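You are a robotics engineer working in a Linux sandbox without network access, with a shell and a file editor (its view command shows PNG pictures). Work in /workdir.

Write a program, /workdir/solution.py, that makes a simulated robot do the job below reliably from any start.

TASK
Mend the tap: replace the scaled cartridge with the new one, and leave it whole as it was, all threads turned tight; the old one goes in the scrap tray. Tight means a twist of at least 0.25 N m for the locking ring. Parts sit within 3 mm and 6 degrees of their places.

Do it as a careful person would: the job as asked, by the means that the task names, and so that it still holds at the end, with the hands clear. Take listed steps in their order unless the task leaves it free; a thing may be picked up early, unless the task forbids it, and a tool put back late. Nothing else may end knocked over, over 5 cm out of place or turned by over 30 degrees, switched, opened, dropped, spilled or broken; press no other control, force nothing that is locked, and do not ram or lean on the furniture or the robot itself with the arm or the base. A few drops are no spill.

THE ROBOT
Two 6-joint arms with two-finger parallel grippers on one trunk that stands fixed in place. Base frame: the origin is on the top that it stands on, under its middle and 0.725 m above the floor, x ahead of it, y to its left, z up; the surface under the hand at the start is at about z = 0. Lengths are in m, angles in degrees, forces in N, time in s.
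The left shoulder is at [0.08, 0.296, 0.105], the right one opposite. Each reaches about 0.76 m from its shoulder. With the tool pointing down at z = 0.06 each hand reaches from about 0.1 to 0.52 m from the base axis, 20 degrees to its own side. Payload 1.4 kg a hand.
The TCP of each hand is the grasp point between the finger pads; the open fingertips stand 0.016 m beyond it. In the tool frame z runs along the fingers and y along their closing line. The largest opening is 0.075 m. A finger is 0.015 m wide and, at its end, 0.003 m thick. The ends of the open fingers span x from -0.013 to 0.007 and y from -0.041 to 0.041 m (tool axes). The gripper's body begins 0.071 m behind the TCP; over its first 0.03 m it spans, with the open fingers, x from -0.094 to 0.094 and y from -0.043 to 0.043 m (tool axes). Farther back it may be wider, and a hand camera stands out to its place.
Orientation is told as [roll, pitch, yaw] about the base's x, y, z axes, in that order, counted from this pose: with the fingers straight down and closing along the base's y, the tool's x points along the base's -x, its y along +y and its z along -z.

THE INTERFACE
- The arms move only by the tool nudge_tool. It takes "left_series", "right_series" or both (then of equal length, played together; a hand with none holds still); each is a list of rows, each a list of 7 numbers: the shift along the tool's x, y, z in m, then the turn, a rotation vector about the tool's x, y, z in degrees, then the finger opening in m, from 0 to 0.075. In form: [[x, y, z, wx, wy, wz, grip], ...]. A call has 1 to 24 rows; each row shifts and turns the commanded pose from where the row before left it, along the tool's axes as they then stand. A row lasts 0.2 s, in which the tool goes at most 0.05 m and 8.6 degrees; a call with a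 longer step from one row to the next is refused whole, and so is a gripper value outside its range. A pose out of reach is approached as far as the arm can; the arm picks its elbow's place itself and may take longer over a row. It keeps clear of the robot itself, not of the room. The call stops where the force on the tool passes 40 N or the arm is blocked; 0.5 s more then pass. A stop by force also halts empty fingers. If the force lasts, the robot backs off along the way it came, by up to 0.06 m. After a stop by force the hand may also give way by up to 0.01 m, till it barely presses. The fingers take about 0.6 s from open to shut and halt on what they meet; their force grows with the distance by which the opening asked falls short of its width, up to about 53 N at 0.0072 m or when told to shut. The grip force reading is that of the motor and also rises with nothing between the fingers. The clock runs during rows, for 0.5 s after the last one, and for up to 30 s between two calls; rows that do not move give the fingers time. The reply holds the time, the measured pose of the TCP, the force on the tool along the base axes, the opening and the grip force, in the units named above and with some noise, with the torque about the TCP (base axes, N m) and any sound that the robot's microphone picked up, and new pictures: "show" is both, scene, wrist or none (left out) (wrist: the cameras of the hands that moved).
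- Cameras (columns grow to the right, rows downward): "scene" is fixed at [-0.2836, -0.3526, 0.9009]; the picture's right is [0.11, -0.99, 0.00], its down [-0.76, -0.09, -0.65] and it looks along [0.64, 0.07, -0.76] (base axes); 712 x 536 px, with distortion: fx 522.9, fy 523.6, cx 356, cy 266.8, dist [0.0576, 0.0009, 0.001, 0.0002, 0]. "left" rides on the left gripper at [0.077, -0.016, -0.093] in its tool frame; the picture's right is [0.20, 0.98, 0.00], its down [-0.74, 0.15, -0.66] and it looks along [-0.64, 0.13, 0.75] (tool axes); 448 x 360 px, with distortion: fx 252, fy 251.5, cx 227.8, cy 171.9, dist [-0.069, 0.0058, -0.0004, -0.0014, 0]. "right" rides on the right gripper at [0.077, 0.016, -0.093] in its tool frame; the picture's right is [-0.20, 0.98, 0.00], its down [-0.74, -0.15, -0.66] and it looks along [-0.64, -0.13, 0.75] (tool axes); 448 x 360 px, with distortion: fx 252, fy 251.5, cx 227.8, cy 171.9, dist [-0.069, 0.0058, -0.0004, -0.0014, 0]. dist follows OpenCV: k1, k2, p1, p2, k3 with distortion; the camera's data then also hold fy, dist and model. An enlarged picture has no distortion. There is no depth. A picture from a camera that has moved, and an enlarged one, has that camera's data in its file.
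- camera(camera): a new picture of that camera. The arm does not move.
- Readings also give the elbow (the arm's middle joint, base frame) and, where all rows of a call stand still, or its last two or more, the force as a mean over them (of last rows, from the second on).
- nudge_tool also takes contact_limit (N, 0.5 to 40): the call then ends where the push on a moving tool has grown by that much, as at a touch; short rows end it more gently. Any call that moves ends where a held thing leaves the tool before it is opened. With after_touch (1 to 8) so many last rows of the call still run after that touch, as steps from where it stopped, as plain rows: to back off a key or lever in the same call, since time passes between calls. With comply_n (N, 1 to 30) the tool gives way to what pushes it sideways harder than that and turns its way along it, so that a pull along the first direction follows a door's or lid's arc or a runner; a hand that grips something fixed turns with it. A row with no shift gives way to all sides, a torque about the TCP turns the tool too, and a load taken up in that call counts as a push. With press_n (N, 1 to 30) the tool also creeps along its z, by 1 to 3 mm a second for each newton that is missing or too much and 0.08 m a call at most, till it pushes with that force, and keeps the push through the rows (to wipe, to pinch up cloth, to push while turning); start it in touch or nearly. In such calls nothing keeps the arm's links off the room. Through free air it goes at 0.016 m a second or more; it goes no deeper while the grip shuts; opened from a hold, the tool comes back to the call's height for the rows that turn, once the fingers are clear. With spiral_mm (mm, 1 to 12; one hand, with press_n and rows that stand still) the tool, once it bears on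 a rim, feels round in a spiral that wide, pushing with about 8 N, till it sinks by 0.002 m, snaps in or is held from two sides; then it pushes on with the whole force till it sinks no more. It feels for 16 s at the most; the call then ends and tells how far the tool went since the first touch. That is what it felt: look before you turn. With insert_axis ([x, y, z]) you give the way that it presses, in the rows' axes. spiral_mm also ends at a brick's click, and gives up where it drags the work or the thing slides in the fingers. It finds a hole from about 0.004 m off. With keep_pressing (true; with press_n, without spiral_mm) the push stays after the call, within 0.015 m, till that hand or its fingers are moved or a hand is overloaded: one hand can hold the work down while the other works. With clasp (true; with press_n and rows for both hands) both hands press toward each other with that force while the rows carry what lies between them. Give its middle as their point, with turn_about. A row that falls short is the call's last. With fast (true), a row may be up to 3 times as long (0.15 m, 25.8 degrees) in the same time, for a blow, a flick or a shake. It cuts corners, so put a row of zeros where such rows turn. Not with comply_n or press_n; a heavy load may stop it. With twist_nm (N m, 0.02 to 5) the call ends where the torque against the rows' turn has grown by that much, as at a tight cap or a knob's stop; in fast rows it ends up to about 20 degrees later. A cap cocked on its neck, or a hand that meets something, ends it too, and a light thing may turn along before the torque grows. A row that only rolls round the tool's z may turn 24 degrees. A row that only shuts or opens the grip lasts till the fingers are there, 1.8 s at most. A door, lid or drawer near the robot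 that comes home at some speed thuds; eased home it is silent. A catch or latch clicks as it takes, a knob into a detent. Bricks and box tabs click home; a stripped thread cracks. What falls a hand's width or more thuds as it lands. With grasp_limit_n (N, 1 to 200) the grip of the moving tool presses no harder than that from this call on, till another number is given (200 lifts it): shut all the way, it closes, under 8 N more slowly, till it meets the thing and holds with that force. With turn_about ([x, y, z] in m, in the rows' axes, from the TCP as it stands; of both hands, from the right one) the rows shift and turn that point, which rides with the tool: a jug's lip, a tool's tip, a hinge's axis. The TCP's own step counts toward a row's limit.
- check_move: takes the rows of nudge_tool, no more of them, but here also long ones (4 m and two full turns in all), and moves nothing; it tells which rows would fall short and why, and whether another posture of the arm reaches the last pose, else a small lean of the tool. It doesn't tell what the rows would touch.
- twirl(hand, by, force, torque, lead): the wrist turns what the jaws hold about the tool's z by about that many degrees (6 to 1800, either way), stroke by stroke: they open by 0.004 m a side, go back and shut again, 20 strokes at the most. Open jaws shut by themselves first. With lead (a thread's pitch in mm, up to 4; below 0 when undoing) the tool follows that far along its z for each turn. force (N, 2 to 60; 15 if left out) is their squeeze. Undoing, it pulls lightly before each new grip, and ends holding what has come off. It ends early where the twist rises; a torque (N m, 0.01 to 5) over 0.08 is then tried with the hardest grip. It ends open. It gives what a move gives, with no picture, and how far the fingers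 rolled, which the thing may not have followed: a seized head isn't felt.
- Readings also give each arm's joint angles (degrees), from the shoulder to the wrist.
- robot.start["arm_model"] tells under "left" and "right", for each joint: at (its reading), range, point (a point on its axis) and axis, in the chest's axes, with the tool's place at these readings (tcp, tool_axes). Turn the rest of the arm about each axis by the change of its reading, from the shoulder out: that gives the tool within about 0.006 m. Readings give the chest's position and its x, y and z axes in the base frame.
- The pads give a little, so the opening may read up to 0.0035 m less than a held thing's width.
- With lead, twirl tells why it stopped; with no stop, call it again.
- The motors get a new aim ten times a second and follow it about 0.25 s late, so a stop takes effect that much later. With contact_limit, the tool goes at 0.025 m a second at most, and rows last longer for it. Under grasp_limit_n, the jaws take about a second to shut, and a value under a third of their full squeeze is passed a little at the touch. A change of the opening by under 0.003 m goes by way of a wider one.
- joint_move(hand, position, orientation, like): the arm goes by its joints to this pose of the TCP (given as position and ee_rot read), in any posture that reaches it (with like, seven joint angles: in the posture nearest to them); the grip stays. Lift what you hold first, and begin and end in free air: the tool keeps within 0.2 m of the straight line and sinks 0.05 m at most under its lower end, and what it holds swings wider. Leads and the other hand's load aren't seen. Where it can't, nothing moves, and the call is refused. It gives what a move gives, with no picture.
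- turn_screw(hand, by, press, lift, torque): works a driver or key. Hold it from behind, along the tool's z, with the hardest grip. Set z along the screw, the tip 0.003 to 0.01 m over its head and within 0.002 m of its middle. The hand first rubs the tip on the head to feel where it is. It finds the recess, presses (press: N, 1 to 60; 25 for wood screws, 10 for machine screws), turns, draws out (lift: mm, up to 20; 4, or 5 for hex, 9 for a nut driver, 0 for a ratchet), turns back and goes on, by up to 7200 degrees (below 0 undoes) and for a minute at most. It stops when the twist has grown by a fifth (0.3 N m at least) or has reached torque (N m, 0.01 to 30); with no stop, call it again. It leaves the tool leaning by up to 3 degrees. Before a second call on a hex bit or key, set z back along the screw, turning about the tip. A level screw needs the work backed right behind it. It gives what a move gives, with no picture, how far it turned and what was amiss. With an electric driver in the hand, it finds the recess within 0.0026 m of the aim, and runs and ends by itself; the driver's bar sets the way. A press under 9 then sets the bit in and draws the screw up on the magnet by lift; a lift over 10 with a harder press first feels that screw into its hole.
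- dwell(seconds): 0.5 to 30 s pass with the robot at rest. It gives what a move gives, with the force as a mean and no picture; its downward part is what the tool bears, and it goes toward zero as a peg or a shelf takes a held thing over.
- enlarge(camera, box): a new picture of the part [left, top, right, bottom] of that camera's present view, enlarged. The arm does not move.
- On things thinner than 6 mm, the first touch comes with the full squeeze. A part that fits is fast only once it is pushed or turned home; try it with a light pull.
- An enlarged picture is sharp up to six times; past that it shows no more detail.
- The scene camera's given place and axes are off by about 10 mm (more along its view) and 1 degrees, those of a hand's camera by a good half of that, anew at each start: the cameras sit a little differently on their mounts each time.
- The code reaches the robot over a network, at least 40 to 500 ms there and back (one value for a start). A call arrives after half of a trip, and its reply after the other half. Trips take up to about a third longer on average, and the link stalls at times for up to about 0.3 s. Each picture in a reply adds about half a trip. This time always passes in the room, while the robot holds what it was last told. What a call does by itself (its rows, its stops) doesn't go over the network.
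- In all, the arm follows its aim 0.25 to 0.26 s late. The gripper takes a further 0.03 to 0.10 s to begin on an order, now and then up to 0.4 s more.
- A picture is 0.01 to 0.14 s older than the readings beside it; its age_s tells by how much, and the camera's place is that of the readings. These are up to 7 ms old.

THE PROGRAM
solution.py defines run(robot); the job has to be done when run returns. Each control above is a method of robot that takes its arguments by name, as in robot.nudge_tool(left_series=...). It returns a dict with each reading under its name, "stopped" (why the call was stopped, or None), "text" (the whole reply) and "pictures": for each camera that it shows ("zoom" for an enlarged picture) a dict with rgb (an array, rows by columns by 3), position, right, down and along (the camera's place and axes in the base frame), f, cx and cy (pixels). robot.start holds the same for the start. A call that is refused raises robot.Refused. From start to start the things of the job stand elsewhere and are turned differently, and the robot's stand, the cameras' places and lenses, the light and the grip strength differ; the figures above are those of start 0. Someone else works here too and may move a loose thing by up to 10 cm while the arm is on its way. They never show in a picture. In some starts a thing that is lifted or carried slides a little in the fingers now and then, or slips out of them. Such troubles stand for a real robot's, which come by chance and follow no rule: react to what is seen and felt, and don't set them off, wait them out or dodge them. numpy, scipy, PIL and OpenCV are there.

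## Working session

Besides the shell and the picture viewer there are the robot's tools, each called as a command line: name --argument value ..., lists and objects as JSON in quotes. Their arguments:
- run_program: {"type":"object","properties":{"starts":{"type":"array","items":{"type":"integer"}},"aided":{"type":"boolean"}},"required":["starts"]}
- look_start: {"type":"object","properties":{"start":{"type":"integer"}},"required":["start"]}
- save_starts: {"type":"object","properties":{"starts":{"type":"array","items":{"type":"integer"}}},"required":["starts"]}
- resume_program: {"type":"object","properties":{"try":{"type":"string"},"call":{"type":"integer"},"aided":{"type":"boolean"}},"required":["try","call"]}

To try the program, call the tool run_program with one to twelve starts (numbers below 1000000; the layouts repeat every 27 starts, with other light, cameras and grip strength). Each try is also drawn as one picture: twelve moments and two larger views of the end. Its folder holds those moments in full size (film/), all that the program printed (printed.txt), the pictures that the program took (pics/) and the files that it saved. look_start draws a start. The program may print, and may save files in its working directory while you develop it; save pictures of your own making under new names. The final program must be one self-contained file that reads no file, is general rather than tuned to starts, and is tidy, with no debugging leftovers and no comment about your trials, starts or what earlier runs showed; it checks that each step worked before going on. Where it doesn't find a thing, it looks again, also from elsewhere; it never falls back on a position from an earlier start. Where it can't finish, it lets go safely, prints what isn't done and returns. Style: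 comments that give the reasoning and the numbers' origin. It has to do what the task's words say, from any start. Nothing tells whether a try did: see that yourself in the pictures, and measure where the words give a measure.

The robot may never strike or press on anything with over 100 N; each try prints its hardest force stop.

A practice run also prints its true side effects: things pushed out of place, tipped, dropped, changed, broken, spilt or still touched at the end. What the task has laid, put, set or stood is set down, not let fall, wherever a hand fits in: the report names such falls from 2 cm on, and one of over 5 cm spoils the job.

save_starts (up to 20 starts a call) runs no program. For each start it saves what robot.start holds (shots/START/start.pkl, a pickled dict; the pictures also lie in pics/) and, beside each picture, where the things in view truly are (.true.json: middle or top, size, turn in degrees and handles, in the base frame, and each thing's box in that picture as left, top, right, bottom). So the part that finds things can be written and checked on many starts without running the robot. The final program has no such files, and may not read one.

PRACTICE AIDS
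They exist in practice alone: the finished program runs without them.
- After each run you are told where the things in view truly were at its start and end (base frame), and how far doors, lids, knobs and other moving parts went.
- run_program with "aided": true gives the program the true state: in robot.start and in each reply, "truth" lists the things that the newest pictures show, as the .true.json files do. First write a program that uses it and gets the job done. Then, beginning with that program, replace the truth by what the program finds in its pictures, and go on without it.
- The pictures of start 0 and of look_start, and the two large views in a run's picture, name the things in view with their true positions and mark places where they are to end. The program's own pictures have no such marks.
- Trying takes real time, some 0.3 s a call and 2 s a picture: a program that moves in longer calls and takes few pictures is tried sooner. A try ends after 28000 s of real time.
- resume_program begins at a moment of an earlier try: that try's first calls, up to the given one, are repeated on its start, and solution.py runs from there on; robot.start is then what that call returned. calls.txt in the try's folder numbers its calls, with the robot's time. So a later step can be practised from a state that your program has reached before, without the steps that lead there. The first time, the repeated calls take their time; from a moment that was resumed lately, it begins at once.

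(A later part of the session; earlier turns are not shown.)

```bash
cd /workdir; cat dev/s3_arm.py
```

```text
# ---------------------------------------------------------------------------- the robot

WIDE_OPEN = 0.075
HIGH = 0.165  # the TCP's height on the way: a held part passes 25 mm over whatever stands on the table


class Camera:
    """One of the robot's cameras."""

    def __init__(self, robot, name):
        self.robot, self.name = robot, name
        self.wide = View(robot.start["pictures"][name])

    def shoot(self, box=None):
        """A new picture; with a box, an enlarged one of that part of the view."""
        if box is None:
            return View(self.robot.camera(camera=self.name)["pictures"][self.name])
        reply = self.robot.enlarge(camera=self.name, box=[int(round(edge)) for edge in box])
        return View(reply["pictures"]["zoom"], self.wide.wood)

    def look(self):
        self.wide = self.shoot()
        return self.wide

    def level(self, point):
        """How a thing that stands upright at a point is turned, by this camera's readings."""
        return np.eye(4)

    def levelled(self):
        """The last wide picture, with the camera's pose righted as far as its error is known."""
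        return self.wide

    def zoom(self, points):
        """An enlarged picture that holds these points, as far as the camera sees them."""
        size = self.wide.size
        pixels = np.clip(self.wide.pixels(points), 0, size)
        low, high = pixels.min(0), pixels.max(0)
        half = size / 2 * np.clip(((high - low) / size).max(), 1 / 6, 1)  # sharp up to six times
        middle = np.clip((low + high) / 2, half, size - half)
        return self.shoot([*(middle - half), *(middle + half)])


class Arm(Camera):
    """An arm with its hand and the camera on it."""

    def __init__(self, robot, name):
        super().__init__(robot, name)
        self.reply = robot.start
        self.opening = WIDE_OPEN  # as ordered
        self.held = None          # the part between the fingers,
        self.hold = None          # its pose in the tool's frame,
        self.grasped = None       # and the opening at which they met it
        self.snapped = False      # whether a snap fit was heard to take, and not to pop off again
        self.inward = 1 if name == "right" else -1  # the sense of a swing toward the other arm
        self.read_pose()
        self.sag = np.zeros(3)    # the tilt of what is upright, by the readings at a bearing of 0
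        self.mount = self.given_mount = inverse(self.pose) @ self.wide.pose  # the camera's pose on the tool
        self.calibrated = False
        model, joints = robot.start["arm_model"][name], [0, 1, 3, 4, 5, 6]  # the third one is a dummy
        chest = np.array(robot.start["chest position"])
        self.rest, self.limits = np.array(model["at"])[joints], np.array(model["range"])[joints]
        self.pivots, self.axes = np.array(model["point"])[joints] + chest, unit(np.array(model["axis"])[joints])
        self.rest_pose = frame(Rotation.from_matrix(np.array(model["tool_axes"]).T).as_matrix(), model["tcp"] + chest)
        self.base = self.pivots[0] * [1, 1, 0]

    # ---- seeing

    def read_pose(self):
        axes = Rotation.from_euler("xyz", self.reply[self.name + "_ee_rot"], degrees=True).as_matrix()
        self.pose = frame(axes @ HANGING, self.reply[self.name + "_position"])

    @property
    def width(self):
        return self.reply[self.name + "_opening"]

    @property
    def idle(self):
        """Whether the arm has not moved yet."""
        return self.reply is self.robot.start

    def shoot(self, box=None):
        for _ in range(3):
            view = super().shoot(box)
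            if length(angles(inverse(view.pose) @ self.pose @ self.given_mount)) < 0.7:
                break
            self.play([self.row()] * 3)  # it has moved since the last reading: a stretched arm sways for a while
        view.pose = self.pose @ self.mount
        if self.calibrated:
            for finger in finger_points(self.width):
                view.hide(apply(self.pose, finger))
        return view

    def zoom(self, points):
        self.wide.pose = self.pose @ self.mount
        return super().zoom(points)

    def note_level(self, upright):
        """Learn the arm's sag from the measured pose of an upright thing. It swings round with the arm."""
        self.sag = apply(turn(z=-heading(place(upright) - self.base)), np.degrees(np.cross(UP, upright[:3, 2])))

    def level(self, point):
        return turn(*apply(turn(z=heading(point - self.base)), self.sag))

    def levelled(self):
        view = copy(self.wide)
        view.pose = about(place(self.pose), inverse(self.level(place(self.pose)))) @ view.pose
        return view

    def mask_held(self, view):
        if self.held:
            for block in self.held.blocks:
                view.hide(apply(self.pose @ self.hold, block))
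        return view

    def calibrate(self):
        """Find where the camera truly sits, some 6 mm off its given place, from the open fingers."""
        if self.calibrated:
            return
        view = self.shoot([100, 90, 348, 290])  # where the fingers show
        view.pose = self.given_mount

        def outline(eye):
            return fingers_outline(eye, self.width)

        guesses = [shift(*view.pose[:3, 2] * depth) for depth in np.arange(-4, 5) * 0.007]
        tool, share, _ = seek(view, outline, guesses, (0.016, 0.016, 0), [0.004, 0.004, 0.006, 0.6, 0.6, 0.6], view.pose)
        if share > 0.75:
            self.mount, self.calibrated = inverse(tool) @ self.given_mount, True

    # ---- reach

    def reaches(self, pose):
        """Whether the joints can take this pose with 2 degrees to spare, by damped Newton steps."""
        joints = self.rest.astype(float)
        joints[[0, 5]] = self.polar(pose)[[0, 5]] * [self.inward, -self.inward]  # the arms are mirror images
        for _ in range(30):
            chain, pivots, axes = np.eye(4), [], []
            for pivot, axis, angle in zip(self.pivots, self.axes, joints - self.rest):
                pivots.append(apply(chain, pivot))
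                axes.append(chain[:3, :3] @ axis)
                chain = chain @ about(pivot, turn(*axis * angle))
            tool = chain @ self.rest_pose
            error = np.r_[place(pose) - place(tool), 0.2 * np.radians(angles(pose @ inverse(tool)))]
            if length(error) < 1e-4:
                return bool(np.all((joints > self.limits[:, 0] + 2) & (joints < self.limits[:, 1] - 2)))
            slopes = np.hstack([np.cross(axes, place(tool) - pivots), 0.2 * np.array(axes)])
            step = np.degrees(np.linalg.solve(slopes @ slopes.T + 1e-5 * np.eye(6), slopes @ error))
            joints += step * min(1, 20 / np.abs(step).max())
        return False

    def polar(self, pose):
        """Bearing, radius and height from the arm's base; then outward lean, side lean and roll."""
        offset = place(pose) - self.base
        bearing = heading(offset)
        axes = (turn(z=-bearing) @ pose)[:3, :3] @ HANGING
        pitch, lean, roll = Rotation.from_matrix(axes).as_euler("YXZ", degrees=True)
        return np.array([bearing, length(offset[:2]), offset[2], -pitch, lean, roll])

    def from_polar(self, bearing, radius, z, outward, lean=0.0, roll=0.0):
        return (shift(*self.base) @ turn(z=bearing) @ shift(radius, 0, z)
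                @ turn(y=-outward) @ turn(x=lean) @ turn(z=roll) @ frame(HANGING))

    def leaned(self, pose, point=None):
        """The pose, leaned outward about a point as little as brings it in reach: pointing
        straight down, the hand gets no higher than 0.16 and no farther than 0.45."""
        point = place(pose) if point is None else point
        axis = np.cross(unit((place(pose) - self.base) * [1, 1, 0]), UP)
        for angle in [0, 1, 2, 3, *range(5, 60, 3)]:
            tried = about(point, turn(*axis * angle)) @ pose
            if self.reaches(tried):
                return tried
        return pose

    def above(self, pose):
        """The pose at the height of travel over another; that high, the hand keeps 0.125 from the arm's base."""
        bearing, radius, z, outward, _, roll = self.polar(pose)
        return self.leaned(self.from_polar(bearing, max(radius, 0.125), max(z, HIGH), max(outward, 10), 0, roll))

    def route(self, start, goal):
        """Poses that lead up, in, round, out and down."""
        first, last = self.polar(self.above(start)), self.polar(self.above(goal))
        inner = min(first, last, key=lambda end: end[1])[1:5]
        if abs(last[0] - first[0]) > 15 or abs(last[5] - first[5]) > 40:
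            inner = [np.clip(inner[0], 0.18, 0.25), HIGH, 12, 0]  # farther out, a swing could brush the leaflet
        stations = [self.polar(start), first, *(np.r_[end[0], inner, end[5]] for end in (first, last)),
                    last, self.polar(goal)]
        poses = []
        for a, b in zip(stations, stations[1:]):
            pace = (np.abs(b - a) / [8, 0.04, 0.04, 8, 8, 8]).max()
            pace = max(pace, abs(b[0] + b[5] - a[0] - a[5]) / 8)
            poses += [self.from_polar(*step) for step in np.linspace(a, b, int(pace + 0.9) + 1)[1:]]
        return poses

    def free(self, poses):
        """Whether the robot would let the hand follow these poses without meeting its own body."""
        kept = [pose for k, pose in enumerate(poses) if k % 3 == 0 or k >= len(poses) - 10][-24:]
        try:
            return "short" not in self.robot.check_move(**{self.name + "_series": self.rows(kept, 9, 999)})["text"]
        except self.robot.Refused:
            return False

    # ---- moving

    def rows(self, poses, step, spin):
        """Rows that lead from the present pose through these, in steps of at most this size."""
        rows, now = [], self.pose
        for pose in poses:
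            origin, change = now, inverse(now) @ pose
            count = max(1, int(np.ceil(max(length(place(change)) / step, length(angles(change)) / spin))))
            for share in np.arange(1, count + 1) / count:
                then = origin @ shift(*place(change) * share) @ turn(*angles(change) * share)
                rows.append(self.row(*place(inverse(now) @ then), *angles(inverse(now) @ then)))
                now = then
        return rows

    def row(self, x=0, y=0, z=0, wx=0, wy=0, wz=0):
        return [float(value) for value in (x, y, z, wx, wy, wz, self.opening)]

    def play(self, rows, **options):
        """Run rows. Returns whether a limit given among the options stopped them."""
        for first in range(0, len(rows), 24):
            self.reply = self.robot.nudge_tool(**{self.name + "_series": rows[first:first + 24]}, **options)
            self.read_pose()
            self.snapped = (self.snapped or "snap" in self.reply["text"]) and "pop" not in self.reply["text"]
            # The pads give 3.5 mm at most.
            if self.held and (abs(self.width - self.grasped) > 0.004 or "left the tool" in self.reply["text"]):
                raise Trouble(f"the {self.held.name} slipped")
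            if self.reply["stopped"]:
                if "contact_limit" in options or "twist_nm" in options:
                    return True
                raise Trouble(f"the {self.name} hand was stopped: {self.reply['stopped']}")
        return False

    def move(self, poses, step=0.045, **options):
        return self.play(self.rows(poses, step, 8.5), **options)

    def settle(self, goal, tolerance=0.001, tries=3, step=0.02):
        """Go to a pose; whether that took a move. Friction leaves the hand short, so order the rest anew."""
        for done in range(tries):
            miss = inverse(self.pose) @ goal
            if length(place(miss)) < tolerance and length(angles(miss)) < 800 * tolerance:
                return done > 0
            self.move([goal], step)
        return True

    def rise(self, step, point, pace=0.008):
        """Go up by a step: straight at first, then leaning about a point as far as the reach requires."""
        goal = self.leaned(shift(*step) @ self.pose, point + step)
        self.move([shift(*step * 0.6) @ self.pose, goal], pace)
        self.settle(goal, 0.005, 1)

    def travel(self, goal):
        self.move(self.route(self.pose, goal) or [goal])
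        if length(place(self.pose) - place(goal)) > 0.025:
            self.move([goal])
        if length(place(self.pose) - place(goal)) > 0.025:
            raise Trouble(f"the {self.name} hand cannot get to where it is needed")

    def press(self, direction, depth, force):
        """Go along a direction until the hand stalls against something; whether it did."""
        line, stalled = self.pose, False
        while not stalled and (place(self.pose) - place(line)) @ direction < depth:
            before = place(self.pose) @ direction
            ahead = before - place(line) @ direction + (force + 10) * MM  # the arm gives about 1 mm a newton
            self.move([shift(*direction * ahead) @ line], 0.004, contact_limit=force)
            # A stop alone proves nothing, for the joints' friction shows in the force too.
            stalled = place(self.pose) @ direction - before < 0.0012
        return stalled

    def open(self, opening):
        self.held, self.opening = None, min(opening, WIDE_OPEN)
        self.play([self.row()])

    def close(self, part, pose, force=30):
        """Shut the fingers on a part that stands at this pose."""
        hold = inverse(self.pose) @ pose
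        self.opening = 0.0
        self.play([self.row()], grasp_limit_n=force)
        if abs(self.width - part.width(hold) + 0.001) > 0.004:
            self.open(part.width(hold) + 0.016)
            raise Trouble(f"the fingers did not close on the {part.name}")
        # The pads centre the part between them and turn it square to them.
        axis = hold[:3, 2]
        hold = turn(*np.degrees(np.cross(axis, unit(axis * ([0, 1, 0] if endwise(hold) else [1, 0, 1]))))) @ hold
        self.held, self.hold, self.grasped = part, shift(y=-apply(hold, part.middle)[1]) @ hold, self.width

    def still_holds(self, least):
        """After a slip, let the fingers close on what is left; whether that is at least this wide."""
        part, self.held = self.held, None
        for _ in range(2):
            with suppress(Trouble):  # the robot stops the call if the part leaves the fingers only now
                self.play([self.row()] * 3)
        if self.width > least:
            self.held, self.grasped = part, self.width
        return self.held is not None
```

```bash
cd /workdir; sed -n 1,370p dev/s4_job.py
```

```text
# ---------------------------------------------------------------------------- the job

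MOST_LEAN = 40  # leaning farther, the gripper's body would come within 10 mm of the table


def clearance(points, things):
    """How far points keep from upright cylinders (x, y, radius, top), beside or over them."""
    points = points[..., None, :]
    return np.maximum(apart(points, things) - things[:, 2], points[..., 2] - things[:, 3]).min(-1)


class Job:
    def __init__(self, robot):
        self.mishaps = (Trouble, robot.Refused)
        self.scene = Camera(robot, "scene")
        self.arms = [Arm(robot, "right"), Arm(robot, "left")]  # the working arm comes first
        self.tap = None  # the tap's pose, as the working arm last saw it
        self.stack = {part: shift(z=part.seat) for part in (OLD, RING, DOME, HANDLE)}  # poses on the tap, from below
        self.loose = {}  # the poses of the parts on the table
        self.failed = []  # the tool's poses in which a part could not be taken or put on
        self.doubted = {part: [] for part in (OLD, NEW, RING, DOME, HANDLE)}  # where a close look was in vain
        self.tray = None
        self.bare = np.zeros(TABLE.shape[:2], bool)  # where the table has been seen to be bare
        self.margins = None  # how far each place on it keeps from the leaflet and from the table's edge
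        self.undone = [(self.strip, part) for part in (HANDLE, DOME, RING)] + [(self.scrap, OLD)]
        self.undone += [(self.refit, part) for part in (NEW, RING, DOME, HANDLE)]

    @property
    def arm(self):
        return self.arms[0]

    def pose_of(self, part):
        return self.tap @ self.stack[part] if part in self.stack else self.loose[part]

    def place_of(self, part):
        """The point of the table under a part's middle."""
        return apply(self.pose_of(part), part.middle) * [1, 1, 0]

    def at_tap(self, pose):
        return apart(place(pose), place(self.tap)) < 0.035

    def nearest_arm(self, point):
        return min(self.arms, key=lambda arm: apart(arm.base, point))

    # ---- finding things

    def look(self, camera):
        """A wide picture, which also adds to the map of the bare table."""
        view = camera.look()
        if camera is not self.scene:
            camera.mask_held(view)
        self.bare |= camera.levelled().from_above(view.colour("wood"), TABLE) > 0.5
        broad = ndimage.distance_transform_edt(~self.bare) * TABLE_CELL > 0.06  # what an arm hides is narrower
        self.margins = ndimage.distance_transform_edt(~broad) * TABLE_CELL - 0.06
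        return view

    def look_round(self, arms):
        """Yields cameras with new pictures: the fixed one, then each hand's from several bearings.

        At last the hand is rolled, for its camera to see back between the arm's base and the mast.
        """
        self.look(self.scene)
        yield self.scene
        for arm in arms:
            self.make_way(arm, arm.base)
            bearings = (0, 35, -40, 70) if arm is self.arm else (0, -40, 35)
            for bearing, roll in [*product(bearings, [0]), (25, 100), (-25, -100)]:
                self.lookout(arm, bearing * arm.inward, roll * arm.inward)
                for camera in (arm, self.scene):  # the arm that moved may have been in the scene camera's way
                    self.look(camera)
                    yield camera

    def lookout(self, arm, bearing, roll=0):
        """Draw the hand in; from there its camera sees far across the table."""
        pose = arm.from_polar(bearing, 0.18, HIGH, 14, 0, roll)
        if length(place(pose) - place(arm.pose)) > 0.025 or length(angles(inverse(pose) @ arm.pose)) > 30:
            arm.travel(pose)
        if not arm.held:
            arm.calibrate()

    def make_way(self, arm, point):
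        """Draw the other hand in if it is near this point or swung across; else it is safest where it is."""
        other = self.arms[arm is self.arm]
        if apart(place(other.pose), point) < 0.25 or other.polar(other.pose)[0] * other.inward > 20:
            self.lookout(other, 0)

    def hover(self, arm, point, roll=0):
        """Look at a place from the height of travel; 6 cm short of it, it shows ahead of the fingertips."""
        self.make_way(arm, point)
        bearing, radius = arm.polar(shift(*point))[:2]
        for roll in (roll, -60 * arm.inward, 60 * arm.inward):
            pose = arm.above(arm.from_polar(bearing, np.clip(radius - 0.06, 0.12, 0.5), HIGH, 10, 0, roll))
            if arm.free(arm.route(arm.pose, pose)):
                arm.travel(pose)
                break
        else:
            self.lookout(arm, np.clip(bearing, -75, 75))
        if not arm.held:
            arm.calibrate()
        self.look(arm)

    def see_tap(self, camera):
        for spot in blue_spots(camera.wide)[:3]:
            guess = guess_tap(camera.wide, spot)
            view = camera.zoom(np.vstack([around(guess, 0.085, 0), around(guess, 0.06, 0.115)]))
            pose = measure_tap(view, guess, self.stack)
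            if pose is not None:
                return pose
        return None

    def find_tap(self):
        """Find the tap, and measure it from close by until two looks agree on which way it faces."""
        for camera in self.look_round(list(self.arms)):
            seen = [self.see_tap(camera)]
            if seen[0] is None:
                continue
            self.arms.sort(key=lambda arm: apart(arm.base, place(seen[0])))
            for roll in (0, 50, -50):
                self.hover(self.arm, place(seen[0]), roll)
                self.tap = self.see_tap(self.arm)
                if self.tap is not None and self.arm.calibrated:
                    if any(length(angles(inverse(pose) @ self.tap)) < 30 for pose in seen):
                        return self.arm.note_level(self.tap)
                    seen.append(self.tap)
        raise Trouble("the tap was not found")

    def see_tray(self, camera):
        """Note the tray's place if most of it shows, and return whether it does. A corner gets a closer look."""
        middle, share = measure_tray(camera.levelled())
        for _ in range(2):
            if 0.1 < share < 0.7:
                arm = self.nearest_arm(middle)
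                self.hover(arm, middle)
                middle, share = measure_tray(arm.levelled())
        if share > 0.6:
            self.tray = middle
        return share > 0.6

    def find_tray(self):
        if not any(self.see_tray(camera) for camera in self.look_round(self.arms)):
            raise Trouble("the scrap tray was not found")

    def mistaken(self, view, part, pose, share):
        """Whether a middling fit lies on the tap or on another part, or a poor one where two close looks failed."""
        pixel = view.pixels(apply(pose, part.points.mean(0))).tolist()
        hulls = [view.hull(around(shift(x, y), radius, top)) for x, y, radius, top in self.obstacles(part)[1:]]
        return (apart(place(pose), place(self.tap)) < 0.04
                or share < 0.6 and any(cv2.pointPolygonTest(hull, pixel, False) > 0 for hull in hulls)
                or share < SURE and sum(apart(spot, place(pose)) < 0.05 for spot in self.doubted[part]) > 1)

    def see_loose(self, camera, part, least=SURE):
        """Look for a part in a camera's last wide picture, first where it was last. Returns its fit's share, or 0."""
        spots, best = blue_spots(camera.wide) if part is NEW else odd_spots(camera.wide), 0.0
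        if part in self.loose:
            last = self.place_of(part)
            spots = sorted(spots + [last], key=lambda spot: min(apart(spot, last), 0.1))  # then the most striking
        spots = [spot for spot in spots
                 if apart(spot, place(self.tap)) > 0.045 and camera.wide.shows(camera.wide.pixels(spot + UP * 0.02))]
        for spot in spots[:9]:
            view = camera.zoom(around(shift(*spot), 0.1 if part is HANDLE else 0.07, 0.04))
            pose, share = measure_loose(view, part, spot, camera.level(spot))
            if share > max(best, least) and not self.mistaken(view, part, pose, share):
                self.loose[part], best = pose, share
            if best > SURE:
                break
        return best

    def search(self, part, least=SURE):
        """Search the whole table for a part."""
        if not any(self.see_loose(camera, part, least) for camera in self.look_round(self.arms)):
            raise Trouble(f"the {part.name} was not found")

    def locate(self, arm, part):
        """Find a loose part and its neighbours from close by. It may have been moved, or have rolled away."""
        searched = False
        # Chrome shows better from one side than from another, and only a rolled hand sees close to the arm's base.
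        for roll in (0, *(0, 70, -70) * 3):
            aim = self.place_of(part)
            self.hover(arm, aim, roll)
            share = self.see_loose(arm, part, LIKELY)
            if share > SURE and apart(aim, self.place_of(part)) < 0.06:
                break
            self.doubted[part].append(aim)
            searched = searched and roll >= 0
            if not share and not searched:
                self.search(part, LIKELY)
                searched = True
        else:
            raise Trouble(f"the {arm.name} hand cannot see the {part.name}")
        for other in self.loose:
            if other is not part and apart(self.place_of(other), aim) < 0.1:
                self.see_loose(arm, other)
        if part in (RING, DOME) and edge_on(arm.wide, self.loose[part]):  # which end is open shows only from aside
            asides = aim + np.outer([0.13, -0.13], self.loose[part][:3, 2] * [1, 1, 0])
            self.hover(arm, min(asides, key=lambda aside: apart(aside, arm.base + [0.25, 0, 0])))
            self.see_loose(arm, part)

    def track_tap(self, doubtful=None):
        """Measure the tap anew, since the readings' error changes with the arm's posture."""
        arm = self.arm
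        stack = self.stack if doubtful is None else {**self.stack, doubtful: shift(z=doubtful.seat)}
        blocks = [around(self.tap, 0.08, 0), around(self.tap, 0.035, 0.12)]
        if HANDLE in stack:
            blocks.append(apply(self.tap @ stack[HANDLE], HANDLE.points))
        view = arm.mask_held(arm.zoom(np.vstack(blocks)))
        pose, share, count = seek(view, tap_outline(stack, doubtful), [self.tap], (0.014, 0.014, 0.01),
                                  [0.004] * 3 + [1] * 3, self.tap)
        if share < 0.45 or count < 25:
            raise Trouble("the tap is not to be seen where it was")
        self.tap = pose
        arm.note_level(pose)
        return view

    def track_loose(self, arm, part, span):
        """Measure a part on the table anew, within this distance of where it was."""
        pose = self.loose[part]
        view = arm.zoom(np.vstack([apply(pose, part.points) + step * span for step in compass(4)]))
        guesses = [about(place(pose), turn(z=yaw)) @ pose for yaw in ((0, -5, 5) if part is HANDLE else (0,))]
        pose, share, _ = seek(view, part.closeup, guesses, (span, span, span / 1.3), [0.003] * 3 + [1.2, 1.2, 3],
                              cell=span / 8)
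        if share < 0.4:
            raise Trouble(f"the {part.name} is not where it was")
        self.loose[part] = pose
        if arm is not self.arm and tilt(pose) < 15:  # the working arm has the tap as a better gauge
            arm.note_level(pose)

    def track_held(self, arm):
        """Measure how the part sits in the fingers; whether it shows. It may have slid or swung about the pads."""
        part, play = arm.held, [0.002, 0.0005, 0.002, 0.7, 3, 3]
        view = arm.zoom(apply(arm.pose @ arm.hold, part.middle + (part.points - part.middle) * 1.6))
        found = fit(view, part.closeup, arm.pose @ arm.hold, play, 0.002, arm.pose)
        step, yaws = (4, range(-6, 7, 3)) if part is HANDLE else (10, [0])  # a degree moves the lever's end 1.4 mm
        guesses = [arm.pose @ turn(y=angle) @ arm.hold @ turn(z=yaw) for angle in range(-20, 21, step) for yaw in yaws]
        moved = seek(view, part.closeup, guesses, (0.008, 0, 0.026), play, arm.pose)
        # Held endwise, the handle shows edge on, and a swing of its lever cannot be told.
        pose, share, _ = moved if merit(moved) > 1.15 * merit(found) and not endwise(arm.hold) else found
        if share > 0.4:
            arm.hold = inverse(arm.pose) @ pose
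        return share > 0.4

    def see_on_tap(self, part):
        """The pose on the tap of its top part, or None if it is not there."""
        view = self.track_tap(doubtful=part)
        yaws = range(-12, 13, 4) if part is HANDLE else (0,)
        guesses = [self.tap @ shift(z=part.seat + 0.012) @ turn(z=yaw) for yaw in yaws]
        pose, share, count = seek(view, part.seated_outline, guesses, (0, 0, 0.016),
                                  [0.0006, 0.0006, 0.003, 0.7, 0.7, 4], self.tap)
        seen = share > 0.45 and has_colour(view, part, pose)  # without it, the tap's edges match a third of its outline
        if not seen:  # after a fall it may hang askew; the bare thread then passes for half a ring
            guesses = [self.tap @ shift(z=part.entry) @ turn(*axis * angle) @ turned for axis in compass(12)
                       for angle in (10, 26, 42) for turned in part.turns([0])[::2]]
            pose, share, count = seek(view, part.seated_outline, guesses, (0.012, 0.012, 0.018),
                                      [0.003] * 3 + [6] * 3, self.tap, 0.003)
            seen = share > 0.5 and has_colour(view, part, pose, 0.65)
        return inverse(self.tap) @ pose if seen and count > 20 else None

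    # ---- planning

    def obstacles(self, but):
        """Upright cylinders (x, y, radius, top) round the tap and all parts but one."""
        # The plate with its lugs, the body, the thread and the spout.
        posts = [(0, 68, 7), (0, 29, 52), (0, 22, 60)] + [(y, 17, 55) for y in (-40, -55, -70, -85)]
        blocks = [around(upright(self.tap) @ shift(y=y), radius, top) for y, radius, top in np.array(posts) * MM]
        for part in {*self.stack, *self.loose} - {but}:
            pose = self.righted(self.arm, part, self.pose_of(part))
            blocks += [apply(pose, block) for block in part.blocks]
        return np.array([[*block.mean(0)[:2], apart(block, block.mean(0)).max(), block[:, 2].max()] for block in blocks])

    def righted(self, arm, part, pose):
        """A part's pose against the true table: the arm's readings lean everything by up to 6 degrees."""
        if self.at_tap(pose):
            return upright(self.tap) @ inverse(self.tap) @ pose
        spot = apply(pose, part.middle) * [1, 1, 0]
        return part.resting(inverse(arm.level(spot)) @ frame(pose[:3, :3]), spot)

    def open_hand(self, arm, part, pose, hold):
        """Points on the open hand when it is round a part at this pose, against the true table."""
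        return apply(self.righted(arm, part, pose) @ inverse(hold), hand_points(part.width(hold) + 0.014))

    def choose(self, arm, part, pose, holds, suits=lambda hold: True):
        """Of these holds, the best that suits and with which the arm can come down on a part at this pose."""
        things, true, ranked = self.obstacles(part), self.righted(arm, part, pose), []
        view = arm.levelled()
        cluttered = 1 - view.colour("wood")
        for hold in holds:
            tool, hand = true @ inverse(hold), self.open_hand(arm, part, pose, hold)
            gap, roll = clearance(hand, things).min(), abs(arm.polar(tool)[5])
            if roll < 112 and gap > 0.002 and hand[:, 2].min() > 0.003:
                cost = abs(swing(hold)) / 8 + (180 - tilt(tool)) / 40 + roll / 100 - min(gap, 0.012) / 0.008
                if self.at_tap(pose):  # the plate is the landmark, and the spout hides some of its 168 points
                    eye = apply(inverse(upright(self.tap)) @ tool, place(arm.mount)) / MM
                    cost -= sum(edge.seen.sum() for edge in plate_outline(eye)) / 168
                else:  # what is not bare table may be tall, as the leaflet is
                    cost += 6 * view.from_above(cluttered, apply(tool, BODY)[None] * [1, 1, 0]).mean()
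                changes = [inverse(failed) @ tool for failed in self.failed]
                cost += 2 * sum(length(place(change)) < 0.03 and length(angles(change)) < 25 for change in changes)
                ranked.append((cost, hold))
        ranked.sort(key=lambda entry: entry[0])
        for margin in (0.007, 0.002):  # what the closer look may still change
            usable = (hold for _, hold in ranked if arm.reaches(pose @ inverse(hold)) and suits(hold))
            for hold in islice(usable, 20):
                tool = pose @ inverse(hold)
                if arm.free(arm.route(arm.pose, tool) + [shift(*step * margin) @ tool for step in compass(4) - UP / 2]):
                    return hold
        return None

    def holds(self, arm, part):
        """Ways to hold a part as it stands or lies, with the fingers closing level."""
        pose = self.righted(arm, part, self.pose_of(part))
        along = part.grip if tilt(pose) < 45 else min(part.grip, 0.024) if tilt(pose) < 135 else part.height - 0.021
        lowest = 0.021  # of the TCP, for the fingertips to clear the table at any lean
        yaws, leans = range(0, 360, 15), [turn(y=lean) for lean in range(-180, 180, 10)]
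        if part is HANDLE and tilt(pose) < 45:  # beside the lever
            yaws = (60, 75, 90, 105, 120, 255, 270, 285)
        elif part is HANDLE and tilt(pose) > 135:  # along the lever and over it, to tip the handle about it
            yaws, lowest = (0, 180), 0.027
        elif part is HANDLE:  # by the hub's foot and top
            along, lowest, leans = part.height / 2, 0.03, [turn(x=90), turn(x=-90)]
        askew = abs(np.sin(np.radians(2 * tilt(pose)))) / 2  # a part that leans may need the fingers to lean too
        point = apply(pose, UP * along)
        point[2] = max(point[2], lowest)
        for yaw, lean in product(yaws, leans):
            axes = (pose @ turn(z=yaw) @ lean)[:3, :3] @ HANGING
            if axes[2, 2] < -np.cos(np.radians(MOST_LEAN + 5)) and abs(axes[2, 1]) < max(0.2, askew):
                yield inverse(frame(axes, point)) @ pose

    def overhang(self, tool):
        """By how many centimetres the gripper's body may stand out over the leaflet; the map is good to 3."""
        cells = (apply(tool, BODY) - TABLE[0, 0])[:, :2].T / TABLE_CELL
        return max(0, round(3 - 100 * ndimage.map_coordinates(self.margins, cells, order=0).min()))

    def stances(self, arm, part, hold, spot, slack):
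        """Poses of the tool in which a part, held so, rests at a spot within slack degrees.

        It stands upright if the hand can lean far enough. Else it is turned a quarter of the
        way there, and laid across the arm's line, so that the next grip can lean either way.
        """
        rest = next(rest for rest in (0, 90, -90, 180, -180) if abs(rest - swing(hold)) < MOST_LEAN + 15)
        least = np.clip(rest - swing(hold), -MOST_LEAN, MOST_LEAN)
        leans = [turn(y=-lean) for lean in np.arange(least, min(least + slack, MOST_LEAN + 4) + 0.1, 4)]
        rolls = (90, -90, 0) if rest else (0, -45, 45, -90, 90)
        if endwise(hold):  # the hub is left 35 degrees short of upright; it settles onto its foot from up to 54
            leans, rolls = [turn(x=np.copysign(55, hold[1, 2]))], (90, -90, 45, -45, 0)
        things, grips = self.obstacles(part), [hold]
        if rest and part in (NEW, RING, DOME):  # the grip that will turn it further needs room too
            grips.append(turn(y=swing(hold) - rest + np.copysign(MOST_LEAN, rest)) @ hold)
        for lean in leans:
            tools = [arm.level(spot) @ turn(z=heading(spot - arm.base) + roll) @ lean @ frame(HANGING) for roll in rolls]
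            poses = [part.resting(frame((tool @ hold)[:3, :3]), spot) for tool in tools]
            for pose in sorted(poses, key=lambda pose: self.overhang(pose @ inverse(hold))):
                tool = pose @ inverse(hold)
                roomy = all(clearance(self.open_hand(arm, part, pose, grip), things).min() > 0.002 for grip in grips)
                if roomy and arm.reaches(tool) and arm.reaches(shift(z=0.012) @ tool):
                    yield tool

    def free_spot(self, arms, part, spoilt):
        """The best bare place within easy reach of these arms: roomy, far from the leaflet, near the tap."""
        room = ndimage.distance_transform_edt(self.bare) * TABLE_CELL
        gap = clearance(TABLE, self.obstacles(part))
        gap = np.minimum(gap, apart(TABLE, (0, 0)) - 0.09)  # the mast, and the hand's own breadth
        gap = np.minimum(gap, apart(TABLE, self.tray) - 0.085)
        worth = np.minimum(gap, 0.1) + 0.3 * np.minimum(room, 0.06) + 0.8 * np.minimum(self.margins, 0.13)
        worth -= 0.15 * apart(TABLE, place(self.tap))
        worth -= 0.4 * np.maximum(0.3 - apart(TABLE, (0, 0)), 0)  # nearer to the mast, the hand cannot lean freely
        for arm in arms:
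            radius = apart(TABLE, arm.base)
            worth -= 0.4 * np.abs(radius - 0.27) + (radius > 0.41) + (TABLE[..., 0] < arm.base[0] + 0.07)
        for spot in spoilt:
```

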